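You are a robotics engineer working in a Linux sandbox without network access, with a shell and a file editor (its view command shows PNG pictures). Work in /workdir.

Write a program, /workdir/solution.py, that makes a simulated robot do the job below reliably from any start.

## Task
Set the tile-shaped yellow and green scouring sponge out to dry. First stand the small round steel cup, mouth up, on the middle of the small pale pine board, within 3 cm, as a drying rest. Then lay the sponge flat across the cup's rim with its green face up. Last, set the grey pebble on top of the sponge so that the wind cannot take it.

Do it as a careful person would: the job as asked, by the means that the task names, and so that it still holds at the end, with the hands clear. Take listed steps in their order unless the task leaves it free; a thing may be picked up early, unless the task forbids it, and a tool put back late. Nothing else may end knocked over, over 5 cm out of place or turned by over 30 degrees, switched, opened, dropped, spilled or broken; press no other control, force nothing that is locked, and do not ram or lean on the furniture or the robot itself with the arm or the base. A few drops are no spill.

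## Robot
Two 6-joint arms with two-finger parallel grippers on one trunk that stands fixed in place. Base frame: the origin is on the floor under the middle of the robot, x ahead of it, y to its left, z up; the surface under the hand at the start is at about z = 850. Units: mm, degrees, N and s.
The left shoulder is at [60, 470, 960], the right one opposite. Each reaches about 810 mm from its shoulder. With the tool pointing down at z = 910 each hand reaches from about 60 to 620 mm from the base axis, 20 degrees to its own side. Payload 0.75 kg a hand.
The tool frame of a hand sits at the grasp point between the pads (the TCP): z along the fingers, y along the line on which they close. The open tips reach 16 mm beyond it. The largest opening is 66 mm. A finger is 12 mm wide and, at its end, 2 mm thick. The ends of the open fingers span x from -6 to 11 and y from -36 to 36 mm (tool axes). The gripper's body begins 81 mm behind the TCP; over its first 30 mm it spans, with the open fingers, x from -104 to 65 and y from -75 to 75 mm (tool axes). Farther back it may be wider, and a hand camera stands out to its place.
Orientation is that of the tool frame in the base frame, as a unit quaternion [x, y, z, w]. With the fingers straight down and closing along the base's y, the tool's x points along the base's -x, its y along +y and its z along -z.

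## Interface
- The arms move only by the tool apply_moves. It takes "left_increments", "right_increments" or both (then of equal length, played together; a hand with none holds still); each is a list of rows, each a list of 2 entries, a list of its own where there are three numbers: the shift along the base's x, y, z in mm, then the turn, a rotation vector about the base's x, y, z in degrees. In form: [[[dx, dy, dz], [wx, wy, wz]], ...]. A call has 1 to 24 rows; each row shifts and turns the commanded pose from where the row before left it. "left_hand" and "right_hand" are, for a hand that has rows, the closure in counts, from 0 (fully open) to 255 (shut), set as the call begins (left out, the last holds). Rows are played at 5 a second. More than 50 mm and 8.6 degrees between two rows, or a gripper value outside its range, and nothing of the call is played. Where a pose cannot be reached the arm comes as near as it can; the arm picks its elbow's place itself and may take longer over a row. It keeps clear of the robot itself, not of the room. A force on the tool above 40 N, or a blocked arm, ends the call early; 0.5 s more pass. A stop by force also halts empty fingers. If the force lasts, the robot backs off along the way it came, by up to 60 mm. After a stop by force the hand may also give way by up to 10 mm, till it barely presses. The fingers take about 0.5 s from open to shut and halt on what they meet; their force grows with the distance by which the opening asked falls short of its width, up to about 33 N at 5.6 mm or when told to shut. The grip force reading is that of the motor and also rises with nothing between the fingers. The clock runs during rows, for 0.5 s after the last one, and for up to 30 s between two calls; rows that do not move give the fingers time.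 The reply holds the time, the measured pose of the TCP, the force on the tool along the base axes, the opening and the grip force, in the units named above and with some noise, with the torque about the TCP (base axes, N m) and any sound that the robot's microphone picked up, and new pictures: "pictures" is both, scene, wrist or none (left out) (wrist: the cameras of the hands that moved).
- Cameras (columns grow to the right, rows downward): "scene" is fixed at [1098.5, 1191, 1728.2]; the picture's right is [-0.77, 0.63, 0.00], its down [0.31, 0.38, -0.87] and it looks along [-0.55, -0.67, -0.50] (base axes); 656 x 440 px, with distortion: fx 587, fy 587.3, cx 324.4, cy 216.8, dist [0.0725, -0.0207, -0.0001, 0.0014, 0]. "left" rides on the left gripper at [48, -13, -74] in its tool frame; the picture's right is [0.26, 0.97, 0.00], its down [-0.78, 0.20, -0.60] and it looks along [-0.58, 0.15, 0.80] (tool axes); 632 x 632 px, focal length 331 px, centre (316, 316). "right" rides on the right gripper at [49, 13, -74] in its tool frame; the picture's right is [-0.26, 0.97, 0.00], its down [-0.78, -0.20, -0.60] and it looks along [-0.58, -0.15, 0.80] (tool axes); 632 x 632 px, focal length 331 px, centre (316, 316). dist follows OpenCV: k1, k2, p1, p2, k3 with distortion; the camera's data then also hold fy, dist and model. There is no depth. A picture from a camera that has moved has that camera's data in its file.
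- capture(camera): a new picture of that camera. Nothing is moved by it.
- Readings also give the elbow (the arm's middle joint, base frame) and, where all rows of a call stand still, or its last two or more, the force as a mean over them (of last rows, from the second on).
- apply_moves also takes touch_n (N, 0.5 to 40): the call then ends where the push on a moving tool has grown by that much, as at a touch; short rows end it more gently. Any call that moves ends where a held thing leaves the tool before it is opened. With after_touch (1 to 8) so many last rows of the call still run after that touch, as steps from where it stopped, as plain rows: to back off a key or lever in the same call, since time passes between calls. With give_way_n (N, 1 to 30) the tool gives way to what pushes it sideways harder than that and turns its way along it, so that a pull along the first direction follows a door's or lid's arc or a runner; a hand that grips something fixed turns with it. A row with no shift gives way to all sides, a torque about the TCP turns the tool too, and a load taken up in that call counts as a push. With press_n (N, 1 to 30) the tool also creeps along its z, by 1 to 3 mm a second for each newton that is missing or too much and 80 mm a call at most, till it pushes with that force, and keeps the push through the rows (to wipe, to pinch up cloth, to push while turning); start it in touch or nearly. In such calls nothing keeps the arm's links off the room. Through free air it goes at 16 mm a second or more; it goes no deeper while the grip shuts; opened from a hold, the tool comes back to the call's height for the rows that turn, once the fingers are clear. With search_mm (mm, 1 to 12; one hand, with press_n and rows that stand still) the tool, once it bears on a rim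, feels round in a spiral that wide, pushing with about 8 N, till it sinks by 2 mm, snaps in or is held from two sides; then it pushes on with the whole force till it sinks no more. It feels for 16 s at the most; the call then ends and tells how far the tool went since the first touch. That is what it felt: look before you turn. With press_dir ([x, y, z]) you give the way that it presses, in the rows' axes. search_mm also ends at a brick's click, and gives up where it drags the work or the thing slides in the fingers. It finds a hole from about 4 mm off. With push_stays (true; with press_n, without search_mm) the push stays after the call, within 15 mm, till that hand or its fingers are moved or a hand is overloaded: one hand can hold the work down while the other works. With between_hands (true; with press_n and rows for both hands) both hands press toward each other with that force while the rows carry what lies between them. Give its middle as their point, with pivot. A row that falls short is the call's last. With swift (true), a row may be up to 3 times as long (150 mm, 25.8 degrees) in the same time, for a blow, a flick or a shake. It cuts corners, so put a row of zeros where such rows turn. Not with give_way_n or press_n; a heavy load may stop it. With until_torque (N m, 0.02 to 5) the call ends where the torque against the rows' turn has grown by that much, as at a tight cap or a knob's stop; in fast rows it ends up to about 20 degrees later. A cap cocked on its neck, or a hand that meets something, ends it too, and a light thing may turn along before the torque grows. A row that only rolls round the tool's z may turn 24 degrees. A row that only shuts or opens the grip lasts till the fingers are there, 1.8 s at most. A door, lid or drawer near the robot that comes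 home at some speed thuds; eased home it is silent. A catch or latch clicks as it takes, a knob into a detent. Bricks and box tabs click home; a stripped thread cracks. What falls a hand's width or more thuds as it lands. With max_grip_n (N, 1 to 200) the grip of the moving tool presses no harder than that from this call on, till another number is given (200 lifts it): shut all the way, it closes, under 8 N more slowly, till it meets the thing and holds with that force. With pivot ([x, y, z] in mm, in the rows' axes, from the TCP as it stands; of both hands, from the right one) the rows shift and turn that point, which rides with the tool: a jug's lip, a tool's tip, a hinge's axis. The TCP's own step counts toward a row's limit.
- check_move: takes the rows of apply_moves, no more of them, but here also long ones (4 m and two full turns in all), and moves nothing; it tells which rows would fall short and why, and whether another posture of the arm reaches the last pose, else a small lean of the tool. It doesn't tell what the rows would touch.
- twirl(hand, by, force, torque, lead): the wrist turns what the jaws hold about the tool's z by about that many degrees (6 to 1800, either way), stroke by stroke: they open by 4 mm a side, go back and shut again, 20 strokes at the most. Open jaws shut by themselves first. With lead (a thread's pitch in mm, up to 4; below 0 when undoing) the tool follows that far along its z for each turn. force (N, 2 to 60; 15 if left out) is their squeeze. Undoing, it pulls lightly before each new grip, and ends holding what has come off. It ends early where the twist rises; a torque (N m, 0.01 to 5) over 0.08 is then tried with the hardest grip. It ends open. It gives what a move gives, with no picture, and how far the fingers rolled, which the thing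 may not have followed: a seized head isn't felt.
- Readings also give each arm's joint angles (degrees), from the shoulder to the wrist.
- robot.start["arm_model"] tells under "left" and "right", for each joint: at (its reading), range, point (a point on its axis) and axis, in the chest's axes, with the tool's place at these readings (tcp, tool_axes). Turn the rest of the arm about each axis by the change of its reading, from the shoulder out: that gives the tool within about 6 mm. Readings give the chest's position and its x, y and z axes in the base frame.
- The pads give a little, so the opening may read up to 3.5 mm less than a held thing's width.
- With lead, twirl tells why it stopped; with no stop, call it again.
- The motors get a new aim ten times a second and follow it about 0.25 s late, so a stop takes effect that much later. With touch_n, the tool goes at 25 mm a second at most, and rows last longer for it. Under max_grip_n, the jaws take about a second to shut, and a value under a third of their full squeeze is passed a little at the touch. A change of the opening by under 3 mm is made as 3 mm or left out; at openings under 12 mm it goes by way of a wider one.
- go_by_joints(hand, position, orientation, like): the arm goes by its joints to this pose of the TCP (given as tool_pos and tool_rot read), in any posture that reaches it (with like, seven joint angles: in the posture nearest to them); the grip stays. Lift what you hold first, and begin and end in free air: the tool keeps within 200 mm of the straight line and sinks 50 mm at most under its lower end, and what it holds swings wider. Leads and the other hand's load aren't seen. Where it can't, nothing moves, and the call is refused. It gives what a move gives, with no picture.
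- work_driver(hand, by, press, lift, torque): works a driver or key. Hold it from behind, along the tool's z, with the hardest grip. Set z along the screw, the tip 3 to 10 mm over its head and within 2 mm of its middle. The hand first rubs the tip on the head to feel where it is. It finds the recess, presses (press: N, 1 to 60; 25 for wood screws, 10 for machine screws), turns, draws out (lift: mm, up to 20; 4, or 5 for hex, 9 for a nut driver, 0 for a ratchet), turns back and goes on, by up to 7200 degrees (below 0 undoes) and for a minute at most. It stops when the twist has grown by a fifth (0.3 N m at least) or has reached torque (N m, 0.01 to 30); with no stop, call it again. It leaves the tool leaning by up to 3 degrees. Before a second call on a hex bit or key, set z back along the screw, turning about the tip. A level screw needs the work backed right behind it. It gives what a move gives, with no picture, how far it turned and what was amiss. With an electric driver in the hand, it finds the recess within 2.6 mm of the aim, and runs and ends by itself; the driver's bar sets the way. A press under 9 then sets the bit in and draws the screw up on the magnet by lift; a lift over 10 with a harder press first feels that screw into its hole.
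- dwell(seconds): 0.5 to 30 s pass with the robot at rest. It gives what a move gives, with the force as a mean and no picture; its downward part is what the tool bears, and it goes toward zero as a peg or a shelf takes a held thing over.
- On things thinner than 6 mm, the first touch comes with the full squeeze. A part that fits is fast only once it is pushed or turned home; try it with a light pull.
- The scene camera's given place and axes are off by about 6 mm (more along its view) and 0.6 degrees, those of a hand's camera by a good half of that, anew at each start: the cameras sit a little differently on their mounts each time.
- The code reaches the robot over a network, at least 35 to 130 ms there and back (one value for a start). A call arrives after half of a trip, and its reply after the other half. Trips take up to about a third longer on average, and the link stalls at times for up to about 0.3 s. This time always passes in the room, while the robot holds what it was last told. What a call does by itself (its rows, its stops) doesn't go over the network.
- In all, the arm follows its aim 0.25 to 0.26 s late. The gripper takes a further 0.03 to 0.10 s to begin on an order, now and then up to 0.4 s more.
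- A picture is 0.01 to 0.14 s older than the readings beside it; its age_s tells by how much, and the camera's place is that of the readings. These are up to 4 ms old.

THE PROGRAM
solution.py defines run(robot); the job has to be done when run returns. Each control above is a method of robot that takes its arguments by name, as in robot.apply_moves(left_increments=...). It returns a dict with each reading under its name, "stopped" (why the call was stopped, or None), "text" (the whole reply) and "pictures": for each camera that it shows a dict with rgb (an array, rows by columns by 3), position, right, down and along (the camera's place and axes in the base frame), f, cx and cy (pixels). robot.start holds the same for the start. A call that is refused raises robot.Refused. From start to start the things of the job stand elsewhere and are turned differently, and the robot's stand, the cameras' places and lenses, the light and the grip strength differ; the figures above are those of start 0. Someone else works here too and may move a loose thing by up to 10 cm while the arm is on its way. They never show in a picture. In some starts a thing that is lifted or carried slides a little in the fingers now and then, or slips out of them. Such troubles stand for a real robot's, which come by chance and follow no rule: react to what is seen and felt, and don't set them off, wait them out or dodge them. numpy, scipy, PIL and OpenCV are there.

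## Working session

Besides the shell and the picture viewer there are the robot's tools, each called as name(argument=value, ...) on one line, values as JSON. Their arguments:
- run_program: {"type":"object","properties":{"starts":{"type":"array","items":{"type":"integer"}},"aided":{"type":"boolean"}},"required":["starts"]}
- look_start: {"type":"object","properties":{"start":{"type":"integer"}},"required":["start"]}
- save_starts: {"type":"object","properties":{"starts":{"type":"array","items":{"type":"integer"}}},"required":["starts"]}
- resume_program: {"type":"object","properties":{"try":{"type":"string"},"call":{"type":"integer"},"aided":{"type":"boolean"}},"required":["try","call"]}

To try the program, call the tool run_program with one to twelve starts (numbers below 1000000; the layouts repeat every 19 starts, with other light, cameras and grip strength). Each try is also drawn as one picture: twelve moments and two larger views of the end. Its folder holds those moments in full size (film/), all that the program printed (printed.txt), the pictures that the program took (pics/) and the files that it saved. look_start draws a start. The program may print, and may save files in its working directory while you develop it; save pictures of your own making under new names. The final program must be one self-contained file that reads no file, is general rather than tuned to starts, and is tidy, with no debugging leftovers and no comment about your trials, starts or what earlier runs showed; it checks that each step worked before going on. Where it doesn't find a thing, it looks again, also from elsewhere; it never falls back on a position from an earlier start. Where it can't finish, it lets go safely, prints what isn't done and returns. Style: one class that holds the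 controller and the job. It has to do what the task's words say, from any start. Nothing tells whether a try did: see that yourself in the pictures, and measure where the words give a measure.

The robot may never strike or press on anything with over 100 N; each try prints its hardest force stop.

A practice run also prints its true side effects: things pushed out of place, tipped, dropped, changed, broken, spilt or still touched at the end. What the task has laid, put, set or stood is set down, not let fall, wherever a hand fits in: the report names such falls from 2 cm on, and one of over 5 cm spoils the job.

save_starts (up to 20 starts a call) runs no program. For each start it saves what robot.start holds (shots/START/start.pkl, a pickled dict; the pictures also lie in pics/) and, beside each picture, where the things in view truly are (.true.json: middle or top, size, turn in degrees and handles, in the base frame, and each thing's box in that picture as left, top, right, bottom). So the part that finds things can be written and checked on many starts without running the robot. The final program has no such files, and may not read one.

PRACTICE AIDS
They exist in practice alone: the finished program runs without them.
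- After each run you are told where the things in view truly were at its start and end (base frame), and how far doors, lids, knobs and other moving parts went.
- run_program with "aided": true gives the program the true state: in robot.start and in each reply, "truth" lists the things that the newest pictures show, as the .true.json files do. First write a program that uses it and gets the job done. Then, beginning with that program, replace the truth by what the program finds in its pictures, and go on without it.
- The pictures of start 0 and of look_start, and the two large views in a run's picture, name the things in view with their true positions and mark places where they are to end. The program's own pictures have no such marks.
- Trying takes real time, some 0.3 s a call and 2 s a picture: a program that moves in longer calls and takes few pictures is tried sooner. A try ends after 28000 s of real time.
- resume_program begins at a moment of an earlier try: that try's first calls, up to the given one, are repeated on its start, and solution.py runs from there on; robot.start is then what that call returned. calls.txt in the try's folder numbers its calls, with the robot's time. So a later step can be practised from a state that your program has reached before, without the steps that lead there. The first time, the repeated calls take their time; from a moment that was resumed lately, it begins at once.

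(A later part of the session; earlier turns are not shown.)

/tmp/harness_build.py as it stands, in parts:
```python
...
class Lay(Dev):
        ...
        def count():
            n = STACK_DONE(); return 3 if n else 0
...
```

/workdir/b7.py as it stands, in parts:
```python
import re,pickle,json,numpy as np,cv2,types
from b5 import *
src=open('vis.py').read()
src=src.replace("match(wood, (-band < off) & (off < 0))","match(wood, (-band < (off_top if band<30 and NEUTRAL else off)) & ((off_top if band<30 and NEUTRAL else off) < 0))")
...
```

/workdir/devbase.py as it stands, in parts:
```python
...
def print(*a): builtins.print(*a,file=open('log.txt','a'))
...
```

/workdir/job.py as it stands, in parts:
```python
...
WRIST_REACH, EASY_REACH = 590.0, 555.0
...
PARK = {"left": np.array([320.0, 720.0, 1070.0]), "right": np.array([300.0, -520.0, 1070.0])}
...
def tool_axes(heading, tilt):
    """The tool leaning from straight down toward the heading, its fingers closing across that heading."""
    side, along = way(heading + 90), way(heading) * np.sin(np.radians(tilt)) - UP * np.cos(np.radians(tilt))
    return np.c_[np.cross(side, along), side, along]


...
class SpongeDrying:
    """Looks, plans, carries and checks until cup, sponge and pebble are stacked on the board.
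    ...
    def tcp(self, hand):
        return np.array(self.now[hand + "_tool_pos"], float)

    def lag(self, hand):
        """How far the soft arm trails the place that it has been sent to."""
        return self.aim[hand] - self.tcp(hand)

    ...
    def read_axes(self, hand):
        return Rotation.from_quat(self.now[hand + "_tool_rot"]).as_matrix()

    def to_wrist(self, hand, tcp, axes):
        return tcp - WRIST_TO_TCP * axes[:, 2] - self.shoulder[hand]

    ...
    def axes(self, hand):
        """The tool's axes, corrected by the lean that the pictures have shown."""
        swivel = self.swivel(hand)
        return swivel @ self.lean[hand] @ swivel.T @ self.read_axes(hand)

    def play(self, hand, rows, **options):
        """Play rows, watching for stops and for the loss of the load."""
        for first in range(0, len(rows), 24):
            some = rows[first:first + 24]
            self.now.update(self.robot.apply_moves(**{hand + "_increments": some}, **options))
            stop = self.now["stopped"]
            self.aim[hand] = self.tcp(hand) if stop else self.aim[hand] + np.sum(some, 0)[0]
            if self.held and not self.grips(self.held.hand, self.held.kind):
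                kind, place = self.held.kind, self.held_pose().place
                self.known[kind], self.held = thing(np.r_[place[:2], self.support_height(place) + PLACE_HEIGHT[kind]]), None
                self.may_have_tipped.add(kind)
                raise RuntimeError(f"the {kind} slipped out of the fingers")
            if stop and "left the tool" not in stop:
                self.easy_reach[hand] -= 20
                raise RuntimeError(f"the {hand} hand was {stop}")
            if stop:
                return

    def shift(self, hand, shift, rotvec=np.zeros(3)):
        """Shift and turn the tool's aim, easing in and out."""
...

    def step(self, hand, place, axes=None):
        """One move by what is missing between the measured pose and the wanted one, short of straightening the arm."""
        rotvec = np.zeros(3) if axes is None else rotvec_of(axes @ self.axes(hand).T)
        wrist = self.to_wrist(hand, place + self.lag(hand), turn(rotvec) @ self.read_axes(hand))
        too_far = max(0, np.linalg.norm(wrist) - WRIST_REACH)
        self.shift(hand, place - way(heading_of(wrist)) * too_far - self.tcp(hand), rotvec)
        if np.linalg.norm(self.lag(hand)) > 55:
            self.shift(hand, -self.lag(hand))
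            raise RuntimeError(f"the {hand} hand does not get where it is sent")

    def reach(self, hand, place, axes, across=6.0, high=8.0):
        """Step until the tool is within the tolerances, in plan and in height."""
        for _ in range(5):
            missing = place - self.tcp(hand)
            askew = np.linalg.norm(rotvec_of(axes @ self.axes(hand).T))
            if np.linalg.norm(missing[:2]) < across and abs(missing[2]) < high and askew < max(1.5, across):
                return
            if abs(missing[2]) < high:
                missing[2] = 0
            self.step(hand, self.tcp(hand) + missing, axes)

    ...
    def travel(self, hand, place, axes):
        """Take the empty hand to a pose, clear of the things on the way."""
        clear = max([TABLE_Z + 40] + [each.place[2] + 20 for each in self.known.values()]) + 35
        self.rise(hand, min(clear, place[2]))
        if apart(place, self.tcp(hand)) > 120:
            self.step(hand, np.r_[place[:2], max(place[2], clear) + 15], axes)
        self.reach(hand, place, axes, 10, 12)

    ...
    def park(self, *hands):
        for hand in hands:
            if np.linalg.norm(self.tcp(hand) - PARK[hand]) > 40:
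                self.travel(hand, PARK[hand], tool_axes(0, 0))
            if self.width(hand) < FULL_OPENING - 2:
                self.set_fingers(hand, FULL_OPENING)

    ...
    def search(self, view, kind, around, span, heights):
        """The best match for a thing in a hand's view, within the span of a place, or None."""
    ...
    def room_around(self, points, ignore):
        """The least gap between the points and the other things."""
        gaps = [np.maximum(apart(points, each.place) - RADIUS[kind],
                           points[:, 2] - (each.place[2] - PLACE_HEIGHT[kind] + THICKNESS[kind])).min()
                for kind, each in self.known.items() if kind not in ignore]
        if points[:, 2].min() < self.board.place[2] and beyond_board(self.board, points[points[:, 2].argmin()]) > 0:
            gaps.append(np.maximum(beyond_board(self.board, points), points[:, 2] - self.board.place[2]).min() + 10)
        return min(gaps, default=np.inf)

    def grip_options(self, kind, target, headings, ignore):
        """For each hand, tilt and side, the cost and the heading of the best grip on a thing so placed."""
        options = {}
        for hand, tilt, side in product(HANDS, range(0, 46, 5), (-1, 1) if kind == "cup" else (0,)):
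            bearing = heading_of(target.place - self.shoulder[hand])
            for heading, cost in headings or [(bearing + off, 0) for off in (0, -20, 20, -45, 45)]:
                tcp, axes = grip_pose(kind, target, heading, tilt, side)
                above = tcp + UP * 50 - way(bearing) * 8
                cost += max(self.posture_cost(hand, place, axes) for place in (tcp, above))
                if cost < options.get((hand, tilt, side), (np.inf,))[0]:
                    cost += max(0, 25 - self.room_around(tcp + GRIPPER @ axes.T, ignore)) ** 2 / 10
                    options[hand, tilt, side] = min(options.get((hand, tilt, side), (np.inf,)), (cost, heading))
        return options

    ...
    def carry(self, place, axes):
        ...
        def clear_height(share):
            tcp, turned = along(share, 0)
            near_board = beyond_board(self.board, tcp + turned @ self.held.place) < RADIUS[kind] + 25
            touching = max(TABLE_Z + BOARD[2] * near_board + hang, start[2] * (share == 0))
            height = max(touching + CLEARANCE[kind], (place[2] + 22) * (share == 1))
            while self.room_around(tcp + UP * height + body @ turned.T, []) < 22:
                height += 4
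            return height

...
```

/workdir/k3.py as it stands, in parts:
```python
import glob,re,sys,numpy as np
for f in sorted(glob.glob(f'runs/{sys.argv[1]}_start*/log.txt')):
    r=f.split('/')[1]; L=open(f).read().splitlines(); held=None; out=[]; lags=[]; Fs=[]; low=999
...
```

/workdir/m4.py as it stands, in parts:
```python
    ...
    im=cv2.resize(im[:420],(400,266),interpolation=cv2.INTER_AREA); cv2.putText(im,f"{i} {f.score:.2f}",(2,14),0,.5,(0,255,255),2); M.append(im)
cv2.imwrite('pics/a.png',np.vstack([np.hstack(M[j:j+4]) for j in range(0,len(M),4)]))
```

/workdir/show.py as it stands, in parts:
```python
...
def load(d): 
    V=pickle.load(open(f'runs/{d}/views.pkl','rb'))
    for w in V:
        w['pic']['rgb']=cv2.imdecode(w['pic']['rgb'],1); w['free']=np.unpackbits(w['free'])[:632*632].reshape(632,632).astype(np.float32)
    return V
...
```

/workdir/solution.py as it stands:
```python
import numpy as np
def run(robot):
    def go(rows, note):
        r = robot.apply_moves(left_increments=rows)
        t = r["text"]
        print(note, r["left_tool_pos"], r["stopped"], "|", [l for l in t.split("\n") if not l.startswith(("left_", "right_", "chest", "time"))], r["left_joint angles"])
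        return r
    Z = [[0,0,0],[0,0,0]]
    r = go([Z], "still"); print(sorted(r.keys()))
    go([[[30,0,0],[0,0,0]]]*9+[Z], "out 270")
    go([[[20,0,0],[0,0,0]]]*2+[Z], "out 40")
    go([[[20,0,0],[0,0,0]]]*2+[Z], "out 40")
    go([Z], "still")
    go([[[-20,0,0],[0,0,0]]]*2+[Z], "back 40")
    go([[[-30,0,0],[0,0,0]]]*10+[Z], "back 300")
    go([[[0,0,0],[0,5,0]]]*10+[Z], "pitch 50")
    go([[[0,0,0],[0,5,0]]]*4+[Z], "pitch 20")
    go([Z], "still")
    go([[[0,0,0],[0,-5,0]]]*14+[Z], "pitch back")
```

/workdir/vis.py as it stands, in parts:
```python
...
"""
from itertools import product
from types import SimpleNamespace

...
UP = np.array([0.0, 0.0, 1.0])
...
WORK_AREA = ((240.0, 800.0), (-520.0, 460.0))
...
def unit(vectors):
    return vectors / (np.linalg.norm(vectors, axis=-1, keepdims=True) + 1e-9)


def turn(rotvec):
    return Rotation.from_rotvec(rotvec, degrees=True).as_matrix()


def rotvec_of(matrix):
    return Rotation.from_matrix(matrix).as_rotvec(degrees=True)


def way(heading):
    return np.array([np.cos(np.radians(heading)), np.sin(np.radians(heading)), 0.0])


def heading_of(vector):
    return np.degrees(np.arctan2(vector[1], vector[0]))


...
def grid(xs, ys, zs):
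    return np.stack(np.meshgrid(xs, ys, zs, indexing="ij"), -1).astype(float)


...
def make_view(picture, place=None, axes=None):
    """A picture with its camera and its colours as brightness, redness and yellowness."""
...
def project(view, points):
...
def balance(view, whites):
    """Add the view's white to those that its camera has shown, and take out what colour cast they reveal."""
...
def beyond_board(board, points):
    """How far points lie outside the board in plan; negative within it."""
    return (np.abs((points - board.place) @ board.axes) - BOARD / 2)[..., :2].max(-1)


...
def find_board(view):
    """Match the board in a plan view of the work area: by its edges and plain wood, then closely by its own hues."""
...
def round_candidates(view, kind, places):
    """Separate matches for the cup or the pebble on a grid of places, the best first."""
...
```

```bash
cd /workdir && cat runs/040_start0/calls.txt | head -5; python - <<'E'
v=open('vis.py').read(); j=open('job.py').read()
def rep(s,a,b):
    assert s.count(a)==1,a
    return s.replace(a,b)
v=rep(v,"from itertools import product\n","import re\nfrom itertools import product\n")
j=rep(j,'''            self.aim[hand] = self.tcp(hand) if stop else self.aim[hand] + np.sum(some, 0)[0]
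''','''            shifts = np.array(some)[:, 0]
            short = re.search(r"out of reach.*?row (\\d+).*?short by ([\\d.]+)", self.now["text"])
            if short:
                shifts = shifts[:int(short[1])]
                shifts[-1] -= unit(shifts[-1]) * float(short[2])
            self.aim[hand] = self.tcp(hand) if stop else self.aim[hand] + shifts.sum(0)
''')
j=rep(j,'''            if stop:
                return

    def shift''','''            if stop or short:
                return

    def shift''')
j=rep(j,"shifts = np.array(some)[:, 0]","shifts = np.array(some, float)[:, 0]")
j=rep(j,'''"""Play rows, watching for stops and for the loss of the load."""''','''"""Play rows, keeping track of the aim and watching for stops and for the loss of the load."""''')
a=j.index("    def step(self"); b=j.index("    def reach(self")
j=j[:a]+'''    def step(self, hand, place, axes=None):
        """Move by what is missing between the measured pose and the wanted one, short of straightening the arm."""
        for _ in range(3):
            rotvec = np.zeros(3) if axes is None else rotvec_of(axes @ self.axes(hand).T)
            wrist = self.to_wrist(hand, place + self.lag(hand), turn(rotvec) @ self.read_axes(hand))
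            goal = place - way(heading_of(wrist)) * max(0, np.linalg.norm(wrist) - WRIST_REACH)
            self.shift(hand, goal - self.tcp(hand), rotvec)
            if np.linalg.norm(self.lag(hand)) > 55:
                self.shift(hand, -self.lag(hand))
                break
            if np.linalg.norm(goal - self.tcp(hand)) < 55:
                return
        raise RuntimeError(f"the {hand} hand does not get where it is sent")

'''+j[b:]
j=rep(j,'''        if points[:, 2].min() < self.board.place[2] and beyond_board(self.board, points[points[:, 2].argmin()]) > 0:
''','''        if "board" not in ignore:
''')
j=rep(j,'''        """The least gap between the points and the other things."""''','''        """The least gap between the points and the things, the board included, that are not to be ignored."""''')
j=rep(j,'''        options = {}
''','''        options, ignore = {}, ignore + ["board"] * int(beyond_board(self.board, target.place) < 0)
''')
j=rep(j,'''body @ turned.T, []) < 22''','''body @ turned.T, ["board"]) < 22''')
open('vis.py','w').write(v); open('job.py','w').write(j)
E
grep -n "room_around" -A8 job.py | sed -n 1,30p
```

```text
1 0.8 s apply_moves
2 2.9 s apply_moves
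3 3.6 s apply_moves
4 4.4 s apply_moves
5 5.2 s apply_moves
466:    def room_around(self, points, ignore):
467-        """The least gap between the points and the things, the board included, that are not to be ignored."""
468-        gaps = [np.maximum(apart(points, each.place) - RADIUS[kind],
469-                           points[:, 2] - (each.place[2] - PLACE_HEIGHT[kind] + THICKNESS[kind])).min()
470-                for kind, each in self.known.items() if kind not in ignore]
471-        if "board" not in ignore:
472-            gaps.append(np.maximum(beyond_board(self.board, points), points[:, 2] - self.board.place[2]).min() + 10)
473-        return min(gaps, default=np.inf)
474-
--
485:                    cost += max(0, 25 - self.room_around(tcp + GRIPPER @ axes.T, ignore)) ** 2 / 10
486-                    options[hand, tilt, side] = min(options.get((hand, tilt, side), (np.inf,)), (cost, heading))
487-        return options
488-
489-    def free_spots(self, kind):
490-        """Places on the board, and on the table between the arms, where a thing may be set down for a while."""
491-        edge = BOARD[:2] / 2 - 40
492-        on_board = self.board.place + grid(*(np.linspace(-each, each, 3) for each in edge), [0]).reshape(-1, 3) @ self.board.axes.T
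493-        on_table = grid([380, 440, 500], np.arange(-210, 211, 60), [TABLE_Z]).reshape(-1, 3)
--
598:            while self.room_around(tcp + UP * height + body @ turned.T, ["board"]) < 22:
599-                height += 4
600-            return height
601-
602-        shares = np.linspace(0, 1, 2 + int(max(apart(place, start) / 14, np.linalg.norm(rotvec) / 5)))
603-        heights = maximum_filter([clear_height(share) for share in shares], 3)
604-        done = 0
605-        while done < len(shares) - 1:
606-            height = heights[done:done + 2].max()
```

```bash
cd /workdir && cat vis.py job.py > solution.py && cat >> solution.py <<'E'
def run(robot):
    np.set_printoptions(suppress=True, precision=1)
    s = SpongeDrying(robot); h = "left"
    def say(n): print(n, s.tcp(h), "lag", s.lag(h), "out of reach" in s.now["text"])
    s.shift(h, np.array([330., 0, 0])); say("out")
    s.shift(h, np.array([30., 0, 20])); say("more")
    s.park(h); say("park")
    s.reach(h, np.array([450., 200, 990]), tool_axes(60, -55)); say("tilted")
    try: s.travel(h, np.array([560., 190, 1010]), tool_axes(-30, 0))
    except RuntimeError as e: print(e)
    say("travel")
    s.park(h); say("park")
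    s.shift(h, np.array([0., 0, 0]), np.array([0, -100., 0])); say("pitched")
    s.shift(h, np.array([0., 0, 0]), np.array([0, 0, 170.])); say("yawed")
    s.reach(h, PARK[h] + UP * 50, tool_axes(0, 0)); s.park(h); say("park")
E
```

```text
(no output)
```

run_program(starts=[0], aided=true)

```text
start 0: the program ran to its end; ended at 37 s after 15 calls; force stops 0; side effects: none; picture: runs/041_start0/film.png
truly, at the start (base frame, mm): pastry ring middle [557.0, 279.0, 865.0], turned -51.0 degrees; pine board middle [541.0, 7.0, 857.0], turned -96.0 degrees; scouring sponge middle [528.0, -211.0, 865.0]; cloth weight middle [379.0, 233.0, 867.0], turned 81.0 degrees
truly, at the end (base frame, mm): pastry ring middle [557.0, 279.0, 865.0], turned -51.0 degrees; pine board middle [541.0, 7.0, 857.0], turned -96.0 degrees; scouring sponge middle [528.0, -211.0, 865.0]; cloth weight middle [379.0, 233.0, 867.0], turned 81.0 degrees
out [ 474.1  750.1 1093.3] lag [-1.3 -1.4 -1.8] True
more [ 474.1  750.1 1093.3] lag [-0.5 -1.4 -1.2] True
park [ 320.6  719.8 1079.6] lag [-1.1 -1.2  4.2] False
tilted [446.3 199.7 995.3] lag [ 2.6 -0.9 -1.1] False
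travel [ 522.9  210.7 1012.6] lag [-0.5  1.9 17.8] False
park [ 320.7  721.6 1073.5] lag [-0.5  1.2 -4.9] False
pitched [ 318.7  722.4 1073.6] lag [ 1.5  0.4 -5. ] False
yawed [ 319.6  724.6 1068.7] lag [ 0.6 -1.8 -0.1] True
park [ 320.3  719.3 1066.5] lag [2.7 1.2 0.8] False
```

```bash
cd /workdir && cat vis.py job.py > solution.py && cp vis.py vis_v7.py && cp job.py job_v7.py && cp solution.py final_c.py && python - <<'E'
import ast,re
s=open('solution.py').read(); t=ast.parse(s)
names=[n.name for n in ast.walk(t) if isinstance(n,(ast.FunctionDef,ast.ClassDef))]+[x.id for n in t.body if isinstance(n,ast.Assign) for y in n.targets for x in ast.walk(y) if isinstance(x,ast.Name)]+[a.asname or a.name for n in t.body if isinstance(n,(ast.Import,ast.ImportFrom)) for a in n.names]
print('unused:',[n for n in names if len(re.findall(r'\b'+n+r'\b',s))<2]); print(len(s.splitlines()),'lines; longest',max(map(len,s.splitlines())))
print([l.strip() for l in s.splitlines() if 'print(' in l or 'open(' in l or 'truth' in l])
E
```

```text
unused: ['__init__']
1339 lines; longest 136
['print("While clearing up:", trouble)', 'print("Done: the cup stands on the board, the sponge lies across it and the pebble on top.")', 'print("Mishap:", trouble)', 'print("Not done:", "; ".join(STEPS[done:]))']
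```

run_program(starts=[3001,3002,3003,3004,3005,3006,3007,3008,3009,3010,3011,3012])

```text
start 3001: the program ran to its end; ended at 261 s after 174 calls; force stops 0; side effects: none; picture: runs/042_start3001/film.png
truly, at the start (base frame, mm): pastry ring middle [655.0, 116.0, 865.0], turned 104.0 degrees; pine board middle [476.0, -87.0, 857.0], turned -67.0 degrees; scouring sponge middle [345.0, -328.0, 865.0]; cloth weight middle [327.0, 179.0, 867.0], turned 16.0 degrees
truly, at the end (base frame, mm): pastry ring middle [463.0, -82.0, 880.0], turned 109.0 degrees; pine board middle [476.0, -87.0, 857.0], turned -67.0 degrees; scouring sponge middle [459.0, -83.0, 911.0]; cloth weight middle [457.0, -86.0, 942.0], turned -51.0 degrees
Mishap: the cup is no longer where it was
Done: the cup stands on the board, the sponge lies across it and the pebble on top.

start 3002: the program ran to its end; ended at 209 s after 146 calls; force stops 0; side effects: none; picture: runs/042_start3002/film.png
truly, at the start (base frame, mm): pastry ring middle [557.0, 279.0, 865.0], turned -51.0 degrees; pine board middle [541.0, 7.0, 857.0], turned -96.0 degrees; scouring sponge middle [528.0, -211.0, 865.0]; cloth weight middle [379.0, 233.0, 867.0], turned 81.0 degrees
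truly, at the end (base frame, mm): pastry ring middle [540.0, 10.0, 880.0], turned -30.0 degrees; pine board middle [541.0, 7.0, 857.0], turned -96.0 degrees; scouring sponge middle [544.0, 9.0, 911.0]; cloth weight middle [545.0, 12.0, 942.0], turned 127.0 degrees
Done: the cup stands on the board, the sponge lies across it and the pebble on top.

start 3003: the program ran to its end; ended at 227 s after 158 calls; force stops 0; side effects: none; picture: runs/042_start3003/film.png
truly, at the start (base frame, mm): pastry ring middle [677.0, 215.0, 865.0], turned -144.0 degrees; pine board middle [553.0, -38.0, 857.0], turned 96.0 degrees; scouring sponge middle [408.0, -333.0, 865.0]; cloth weight middle [490.0, 232.0, 867.0], turned -108.0 degrees
truly, at the end (base frame, mm): pastry ring middle [541.0, -34.0, 880.0], turned -173.0 degrees; pine board middle [553.0, -38.0, 857.0], turned 96.0 degrees; scouring sponge middle [538.0, -36.0, 911.0]; cloth weight middle [543.0, -34.0, 942.0], turned -52.0 degrees
Done: the cup stands on the board, the sponge lies across it and the pebble on top.

start 3004: the program ran to its end; ended at 222 s after 165 calls; force stops 0; side effects: none; picture: runs/042_start3004/film.png
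truly, at the start (base frame, mm): pastry ring middle [597.0, 109.0, 865.0], turned -150.0 degrees; pine board middle [448.0, -117.0, 857.0], turned -81.0 degrees; scouring sponge middle [340.0, -303.0, 865.0]; cloth weight middle [415.0, 239.0, 867.0], turned 23.0 degrees
truly, at the end (base frame, mm): pastry ring middle [437.0, -113.0, 880.0], turned -171.0 degrees; pine board middle [448.0, -117.0, 857.0], turned -81.0 degrees; scouring sponge middle [437.0, -111.0, 911.0]; cloth weight middle [441.0, -114.0, 942.0], turned -63.0 degrees
Done: the cup stands on the board, the sponge lies across it and the pebble on top.

start 3005: the program ran to its end; ended at 225 s after 159 calls; force stops 0; side effects: none; picture: runs/042_start3005/film.png
truly, at the start (base frame, mm): pastry ring middle [487.0, 180.0, 865.0], turned -21.0 degrees; pine board middle [478.0, -82.0, 857.0], turned 25.0 degrees; scouring sponge middle [509.0, -337.0, 865.0]; cloth weight middle [381.0, 165.0, 867.0], turned 31.0 degrees
truly, at the end (base frame, mm): pastry ring middle [475.0, -83.0, 880.0], turned -5.0 degrees; pine board middle [478.0, -82.0, 857.0], turned 25.0 degrees; scouring sponge middle [476.0, -82.0, 911.0]; cloth weight middle [479.0, -86.0, 942.0], turned -58.0 degrees
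Done: the cup stands on the board, the sponge lies across it and the pebble on top.

start 3006: the program ran to its end; ended at 214 s after 154 calls; force stops 0; side effects: none; picture: runs/042_start3006/film.png
truly, at the start (base frame, mm): pastry ring middle [554.0, 212.0, 865.0], turned 36.0 degrees; pine board middle [465.0, -19.0, 857.0], turned -122.0 degrees; scouring sponge middle [549.0, -333.0, 865.0]; cloth weight middle [439.0, 213.0, 867.0], turned -158.0 degrees
truly, at the end (base frame, mm): pastry ring middle [454.0, -25.0, 880.0], turned -11.0 degrees; pine board middle [465.0, -19.0, 857.0], turned -122.0 degrees; scouring sponge middle [461.0, -24.0, 911.0]; cloth weight middle [462.0, -21.0, 942.0], turned 118.0 degrees
Done: the cup stands on the board, the sponge lies across it and the pebble on top.

start 3007: the program ran to its end; ended at 224 s after 152 calls; force stops 0; side effects: none; picture: runs/042_start3007/film.png
truly, at the start (base frame, mm): pastry ring middle [580.0, 144.0, 865.0], turned -35.0 degrees; pine board middle [396.0, -77.0, 857.0], turned -161.0 degrees; scouring sponge middle [377.0, -293.0, 865.0]; cloth weight middle [481.0, 155.0, 867.0], turned 143.0 degrees
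truly, at the end (base frame, mm): pastry ring middle [392.0, -81.0, 880.0], turned -77.0 degrees; pine board middle [396.0, -77.0, 857.0], turned -161.0 degrees; scouring sponge middle [386.0, -79.0, 911.0]; cloth weight middle [388.0, -77.0, 942.0], turned 101.0 degrees
Done: the cup stands on the board, the sponge lies across it and the pebble on top.

start 3008: the program ran to its end; ended at 215 s after 149 calls; force stops 0; side effects: none; picture: runs/042_start3008/film.png
truly, at the start (base frame, mm): pastry ring middle [625.0, 296.0, 865.0], turned -107.0 degrees; pine board middle [578.0, 30.0, 857.0], turned 175.0 degrees; scouring sponge middle [360.0, -153.0, 865.0]; cloth weight middle [400.0, 221.0, 867.0], turned 27.0 degrees
truly, at the end (base frame, mm): pastry ring middle [574.0, 32.0, 880.0], turned -145.0 degrees; pine board middle [578.0, 30.0, 857.0], turned 175.0 degrees; scouring sponge middle [573.0, 31.0, 911.0]; cloth weight middle [576.0, 27.0, 942.0], turned -55.0 degrees
Done: the cup stands on the board, the sponge lies across it and the pebble on top.

start 3009: the program ran to its end; ended at 273 s after 204 calls; force stops 0; side effects: none; picture: runs/042_start3009/film.png
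truly, at the start (base frame, mm): pastry ring middle [541.0, 185.0, 865.0], turned -172.0 degrees; pine board middle [447.0, -107.0, 857.0], turned 79.0 degrees; scouring sponge middle [375.0, -289.0, 865.0]; cloth weight middle [351.0, 132.0, 867.0], turned 75.0 degrees
truly, at the end (base frame, mm): pastry ring middle [448.0, -113.0, 880.0], turned 120.0 degrees; pine board middle [447.0, -107.0, 857.0], turned 79.0 degrees; scouring sponge middle [444.0, -113.0, 911.0]; cloth weight middle [447.0, -111.0, 942.0], turned 46.0 degrees
Done: the cup stands on the board, the sponge lies across it and the pebble on top.

start 3010: the program ran to its end; ended at 217 s after 152 calls; force stops 0; side effects: none; picture: runs/042_start3010/film.png
truly, at the start (base frame, mm): pastry ring middle [495.0, 188.0, 865.0], turned -17.0 degrees; pine board middle [438.0, -95.0, 857.0], turned 110.0 degrees; scouring sponge middle [341.0, -327.0, 865.0]; cloth weight middle [340.0, 181.0, 867.0], turned -111.0 degrees
truly, at the end (base frame, mm): pastry ring middle [435.0, -91.0, 880.0], turned -8.0 degrees; pine board middle [438.0, -95.0, 857.0], turned 110.0 degrees; scouring sponge middle [432.0, -91.0, 911.0]; cloth weight middle [439.0, -90.0, 942.0], turned -63.0 degrees
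Done: the cup stands on the board, the sponge lies across it and the pebble on top.

start 3011: the program ran to its end; ended at 205 s after 152 calls; force stops 0; side effects: none; picture: runs/042_start3011/film.png
truly, at the start (base frame, mm): pastry ring middle [644.0, 195.0, 865.0], turned -111.0 degrees; pine board middle [406.0, 18.0, 857.0], turned 101.0 degrees; scouring sponge middle [580.0, -268.0, 865.0]; cloth weight middle [384.0, 239.0, 867.0], turned -72.0 degrees
truly, at the end (base frame, mm): pastry ring middle [403.0, 29.0, 880.0], turned -126.0 degrees; pine board middle [406.0, 18.0, 857.0], turned 101.0 degrees; scouring sponge middle [400.0, 29.0, 911.0]; cloth weight middle [402.0, 27.0, 942.0], turned -62.0 degrees
Done: the cup stands on the board, the sponge lies across it and the pebble on top.

start 3012: the program ran to its end; ended at 228 s after 160 calls; force stops 0; side effects: none; picture: runs/042_start3012/film.png
truly, at the start (base frame, mm): pastry ring middle [547.0, 239.0, 865.0], turned 16.0 degrees; pine board middle [525.0, -42.0, 857.0], turned -144.0 degrees; scouring sponge middle [521.0, -346.0, 865.0]; cloth weight middle [378.0, 167.0, 867.0], turned -15.0 degrees
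truly, at the end (base frame, mm): pastry ring middle [519.0, -36.0, 880.0], turned 29.0 degrees; pine board middle [525.0, -42.0, 857.0], turned -144.0 degrees; scouring sponge middle [514.0, -32.0, 911.0]; cloth weight middle [515.0, -35.0, 942.0], turned -48.0 degrees
Done: the cup stands on the board, the sponge lies across it and the pebble on top.
```

```bash
cd /workdir && ls runs/042_start3001/pics | tail -6; cat > ends.py <<'E'
import sys,glob,json,cv2,numpy as np
from vis import *
M=[]
for d in sorted(glob.glob(f'runs/{sys.argv[1]}_start*')):
    P=sorted(glob.glob(d+'/pics/*.png')); sc=[p for p in P if 'scene' in p][-1]; wr=[p for p in P if 'scene' not in p][-1]
    im=cv2.imread(sc); j=json.load(open(sc[:-4]+'.json')); j['rgb']=im[...,::-1]; v=make_view(j); b=find_board(v); c=project(v,b.place+UP*40)
    A=np.array([[.5,0,c[0]-65],[0,.5,c[1]-50]]); a=cv2.warpAffine(im,A,(260,200),flags=cv2.WARP_INVERSE_MAP|cv2.INTER_CUBIC)
    w=cv2.resize(cv2.imread(wr)[:486],(260,200),interpolation=cv2.INTER_AREA); t=np.hstack([a,w]); cv2.putText(t,d[-4:],(3,16),0,.6,(0,0,0),3); cv2.putText(t,d[-4:],(3,16),0,.6,(0,255,255),1); M.append(t)
while len(M)%3: M.append(M[0]*0)
cv2.imwrite('pics/a.png',np.vstack([np.hstack(M[j:j+3]) for j in range(0,len(M),3)]))
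E
python ends.py 042
```

```text
182_left.json
182_left.png
201_right.json
201_right.png
205_scene.json
205_scene.png
```

View /workdir/pics/a.png

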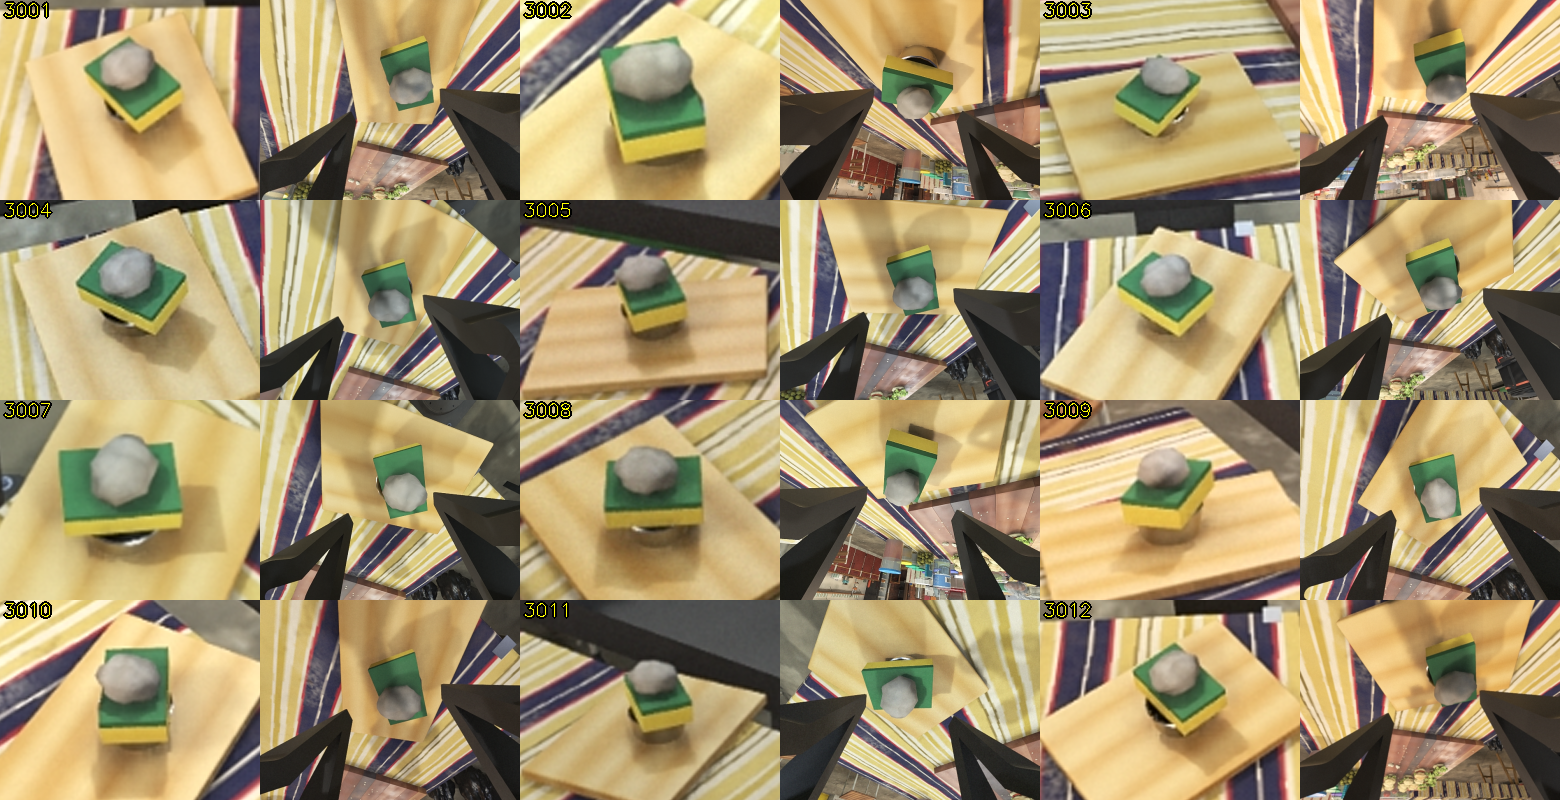

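run_program(starts=[3013,3014,3015,3016,3017,3018,3019,3020,3021,3022,3023,3024])

```text
start 3013: the program ran to its end; ended at 311 s after 209 calls; force stops 0; side effects: none; picture: runs/043_start3013/film.png
truly, at the start (base frame, mm): pastry ring middle [539.0, 247.0, 865.0], turned -161.0 degrees; pine board middle [433.0, -62.0, 857.0], turned 0.0 degrees; scouring sponge middle [566.0, -279.0, 865.0]; cloth weight middle [392.0, 250.0, 867.0], turned 91.0 degrees
truly, at the end (base frame, mm): pastry ring middle [434.0, -61.0, 880.0], turned -174.0 degrees; pine board middle [433.0, -62.0, 857.0], turned 0.0 degrees; scouring sponge middle [431.0, -57.0, 911.0]; cloth weight middle [429.0, -56.0, 942.0], turned 121.0 degrees
Mishap: the pebble slipped out of the fingers
Mishap: the pebble slipped out of the fingers
Done: the cup stands on the board, the sponge lies across it and the pebble on top.

start 3014: the program ran to its end; ended at 327 s after 240 calls; force stops 0; side effects: none; picture: runs/043_start3014/film.png
truly, at the start (base frame, mm): pastry ring middle [494.0, 161.0, 865.0], turned 138.0 degrees; pine board middle [598.0, -107.0, 857.0], turned -98.0 degrees; scouring sponge middle [595.0, -288.0, 865.0]; cloth weight middle [391.0, 250.0, 867.0], turned -156.0 degrees
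truly, at the end (base frame, mm): pastry ring middle [592.0, -106.0, 880.0], turned 117.0 degrees; pine board middle [598.0, -107.0, 857.0], turned -98.0 degrees; scouring sponge middle [586.0, -105.0, 911.0]; cloth weight middle [589.0, -103.0, 942.0], turned 31.0 degrees
Mishap: the cup is no longer where it was
Done: the cup stands on the board, the sponge lies across it and the pebble on top.

start 3015: the program ran to its end; ended at 256 s after 173 calls; force stops 0; side effects: none; picture: runs/043_start3015/film.png
truly, at the start (base frame, mm): pastry ring middle [541.0, 199.0, 865.0], turned -27.0 degrees; pine board middle [512.0, -33.0, 857.0], turned 124.0 degrees; scouring sponge middle [566.0, -305.0, 865.0]; cloth weight middle [352.0, 175.0, 867.0], turned -39.0 degrees
truly, at the end (base frame, mm): pastry ring middle [514.0, -20.0, 880.0], turned -25.0 degrees; pine board middle [512.0, -33.0, 857.0], turned 124.0 degrees; scouring sponge middle [509.0, -21.0, 911.0]; cloth weight middle [509.0, -21.0, 942.0], turned -70.0 degrees
Mishap: the cup is no longer where it was
Done: the cup stands on the board, the sponge lies across it and the pebble on top.

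start 3016: the program ran to its end; ended at 278 s after 201 calls; force stops 0; side effects: none; picture: runs/043_start3016/film.png
truly, at the start (base frame, mm): pastry ring middle [487.0, 139.0, 865.0], turned 28.0 degrees; pine board middle [458.0, -154.0, 857.0], turned -85.0 degrees; scouring sponge middle [335.0, -368.0, 865.0]; cloth weight middle [347.0, 106.0, 867.0], turned 0.0 degrees
truly, at the end (base frame, mm): pastry ring middle [457.0, -153.0, 880.0], turned -21.0 degrees; pine board middle [458.0, -154.0, 857.0], turned -85.0 degrees; scouring sponge middle [455.0, -154.0, 911.0]; cloth weight middle [455.0, -151.0, 942.0], turned -18.0 degrees
Done: the cup stands on the board, the sponge lies across it and the pebble on top.

start 3017: the program ran to its end; ended at 231 s after 168 calls; force stops 0; side effects: none; picture: runs/043_start3017/film.png
truly, at the start (base frame, mm): pastry ring middle [579.0, 121.0, 865.0], turned 48.0 degrees; pine board middle [448.0, -82.0, 857.0], turned 85.0 degrees; scouring sponge middle [577.0, -297.0, 865.0]; cloth weight middle [460.0, 176.0, 867.0], turned -84.0 degrees
truly, at the end (base frame, mm): pastry ring middle [440.0, -73.0, 880.0], turned 13.0 degrees; pine board middle [448.0, -82.0, 857.0], turned 85.0 degrees; scouring sponge middle [436.0, -73.0, 911.0]; cloth weight middle [435.0, -66.0, 942.0], turned -57.0 degrees
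Done: the cup stands on the board, the sponge lies across it and the pebble on top.

start 3018: the program ran to its end; ended at 291 s after 200 calls; force stops 0; side effects: none; picture: runs/043_start3018/film.png
truly, at the start (base frame, mm): pastry ring middle [617.0, 218.0, 865.0], turned 111.0 degrees; pine board middle [531.0, -28.0, 857.0], turned 50.0 degrees; scouring sponge middle [491.0, -253.0, 865.0]; cloth weight middle [327.0, 194.0, 867.0], turned -127.0 degrees
truly, at the end (base frame, mm): pastry ring middle [538.0, -36.0, 880.0], turned 25.0 degrees; pine board middle [531.0, -28.0, 857.0], turned 50.0 degrees; scouring sponge middle [532.0, -38.0, 911.0]; cloth weight middle [536.0, -39.0, 942.0], turned -47.0 degrees
Done: the cup stands on the board, the sponge lies across it and the pebble on top.

start 3019: the program ran to its end; ended at 252 s after 187 calls; force stops 0; side effects: none; picture: runs/043_start3019/film.png
truly, at the start (base frame, mm): pastry ring middle [571.0, 215.0, 865.0], turned -27.0 degrees; pine board middle [572.0, -41.0, 857.0], turned 116.0 degrees; scouring sponge middle [505.0, -241.0, 865.0]; cloth weight middle [434.0, 167.0, 867.0], turned -24.0 degrees
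truly, at the end (base frame, mm): pastry ring middle [571.0, -30.0, 880.0], turned -26.0 degrees; pine board middle [572.0, -41.0, 857.0], turned 116.0 degrees; scouring sponge middle [568.0, -28.0, 911.0]; cloth weight middle [565.0, -30.0, 942.0], turned -134.0 degrees
Done: the cup stands on the board, the sponge lies across it and the pebble on top.

start 3020: the program ran to its end; ended at 217 s after 154 calls; force stops 0; side effects: none; picture: runs/043_start3020/film.png
truly, at the start (base frame, mm): pastry ring middle [655.0, 116.0, 865.0], turned 104.0 degrees; pine board middle [476.0, -87.0, 857.0], turned -67.0 degrees; scouring sponge middle [345.0, -328.0, 865.0]; cloth weight middle [327.0, 179.0, 867.0], turned 16.0 degrees
truly, at the end (base frame, mm): pastry ring middle [473.0, -85.0, 880.0], turned 85.0 degrees; pine board middle [476.0, -87.0, 857.0], turned -67.0 degrees; scouring sponge middle [475.0, -86.0, 911.0]; cloth weight middle [475.0, -88.0, 942.0], turned -47.0 degrees
Done: the cup stands on the board, the sponge lies across it and the pebble on top.

start 3021: the program ran to its end; ended at 210 s after 151 calls; force stops 0; side effects: none; picture: runs/043_start3021/film.png
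truly, at the start (base frame, mm): pastry ring middle [557.0, 279.0, 865.0], turned -51.0 degrees; pine board middle [541.0, 7.0, 857.0], turned -96.0 degrees; scouring sponge middle [528.0, -211.0, 865.0]; cloth weight middle [379.0, 233.0, 867.0], turned 81.0 degrees
truly, at the end (base frame, mm): pastry ring middle [539.0, 1.0, 880.0], turned -107.0 degrees; pine board middle [541.0, 7.0, 857.0], turned -96.0 degrees; scouring sponge middle [538.0, 0.0, 911.0]; cloth weight middle [536.0, 10.0, 942.0], turned 133.0 degrees
Done: the cup stands on the board, the sponge lies across it and the pebble on top.

start 3022: the program ran to its end; ended at 371 s after 260 calls; force stops 0; side effects: none; picture: runs/043_start3022/film.png
truly, at the start (base frame, mm): pastry ring middle [677.0, 215.0, 865.0], turned -144.0 degrees; pine board middle [553.0, -38.0, 857.0], turned 96.0 degrees; scouring sponge middle [408.0, -333.0, 865.0]; cloth weight middle [490.0, 232.0, 867.0], turned -108.0 degrees
truly, at the end (base frame, mm): pastry ring middle [556.0, -42.0, 880.0], turned -177.0 degrees; pine board middle [553.0, -38.0, 857.0], turned 96.0 degrees; scouring sponge middle [557.0, -43.0, 911.0]; cloth weight middle [553.0, -48.0, 942.0], turned -155.0 degrees
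Mishap: the cup is no longer where it was
Done: the cup stands on the board, the sponge lies across it and the pebble on top.

start 3023: the program ran to its end; ended at 216 s after 160 calls; force stops 0; side effects: none; picture: runs/043_start3023/film.png
truly, at the start (base frame, mm): pastry ring middle [597.0, 109.0, 865.0], turned -150.0 degrees; pine board middle [448.0, -117.0, 857.0], turned -81.0 degrees; scouring sponge middle [340.0, -303.0, 865.0]; cloth weight middle [415.0, 239.0, 867.0], turned 23.0 degrees
truly, at the end (base frame, mm): pastry ring middle [451.0, -105.0, 880.0], turned 176.0 degrees; pine board middle [448.0, -117.0, 857.0], turned -81.0 degrees; scouring sponge middle [450.0, -103.0, 911.0]; cloth weight middle [451.0, -105.0, 942.0], turned -59.0 degrees
Done: the cup stands on the board, the sponge lies across it and the pebble on top.

start 3024: the program ran to its end; ended at 273 s after 191 calls; force stops 0; side effects: none; picture: runs/043_start3024/film.png
truly, at the start (base frame, mm): pastry ring middle [487.0, 180.0, 865.0], turned -21.0 degrees; pine board middle [478.0, -82.0, 857.0], turned 25.0 degrees; scouring sponge middle [509.0, -337.0, 865.0]; cloth weight middle [381.0, 165.0, 867.0], turned 31.0 degrees
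truly, at the end (base frame, mm): pastry ring middle [475.0, -84.0, 880.0], turned 4.0 degrees; pine board middle [478.0, -82.0, 857.0], turned 25.0 degrees; scouring sponge middle [471.0, -84.0, 911.0]; cloth weight middle [476.0, -89.0, 942.0], turned -57.0 degrees
Mishap: the cup is no longer where it was
Done: the cup stands on the board, the sponge lies across it and the pebble on top.
```

```bash
cd /workdir && python ends.py 043 && cp pics/a.png pics/b.png && cat > moved.py <<'E'
import sys,glob,json,cv2,numpy as np
from vis import *
for d in sys.argv[1:]:
    out=[]
    for p in sorted(glob.glob(f'runs/{d}/pics/*scene.png'))[:4]:
        j=json.load(open(p[:-4]+'.json')); j['rgb']=cv2.imread(p)[...,::-1]; v=make_view(j); balance(v,[])
        c=round_candidates(v,'cup',grid(np.arange(*WORK_AREA[0],3),np.arange(*WORK_AREA[1],3),[881]))
        out.append((p.split('/')[-1][:3],c[0].place[:2].round().tolist(),round(float(c[0].score),2)))
    print(d,out)
E
python moved.py 042_start3001 043_start3014 043_start3015 043_start3022 043_start3024
```

```text
042_start3001 [('000', [645.0, 118.0], 0.83), ('005', [645.0, 118.0], 0.83), ('024', [600.0, 184.0], 0.84), ('090', [442.0, -85.0], 0.82)]
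043_start3014 [('000', [490.0, 180.0], 0.66), ('006', [490.0, 180.0], 0.66), ('058', [368.0, 36.0], 0.54), ('071', [405.0, -44.0], 0.79)]
043_start3015 [('000', [532.0, 194.0], 0.73), ('005', [532.0, 194.0], 0.73), ('032', [484.0, 164.0], 0.78), ('088', [494.0, -22.0], 0.82)]
043_start3022 [('000', [678.0, 212.0], 0.75), ('003', [680.0, 212.0], 0.76), ('022', [621.0, 196.0], 0.76), ('085', [534.0, -42.0], 0.81)]
043_start3024 [('000', [494.0, 178.0], 0.64), ('005', [494.0, 178.0], 0.64), ('025', [488.0, 108.0], 0.62), ('089', [465.0, -110.0], 0.82)]
```

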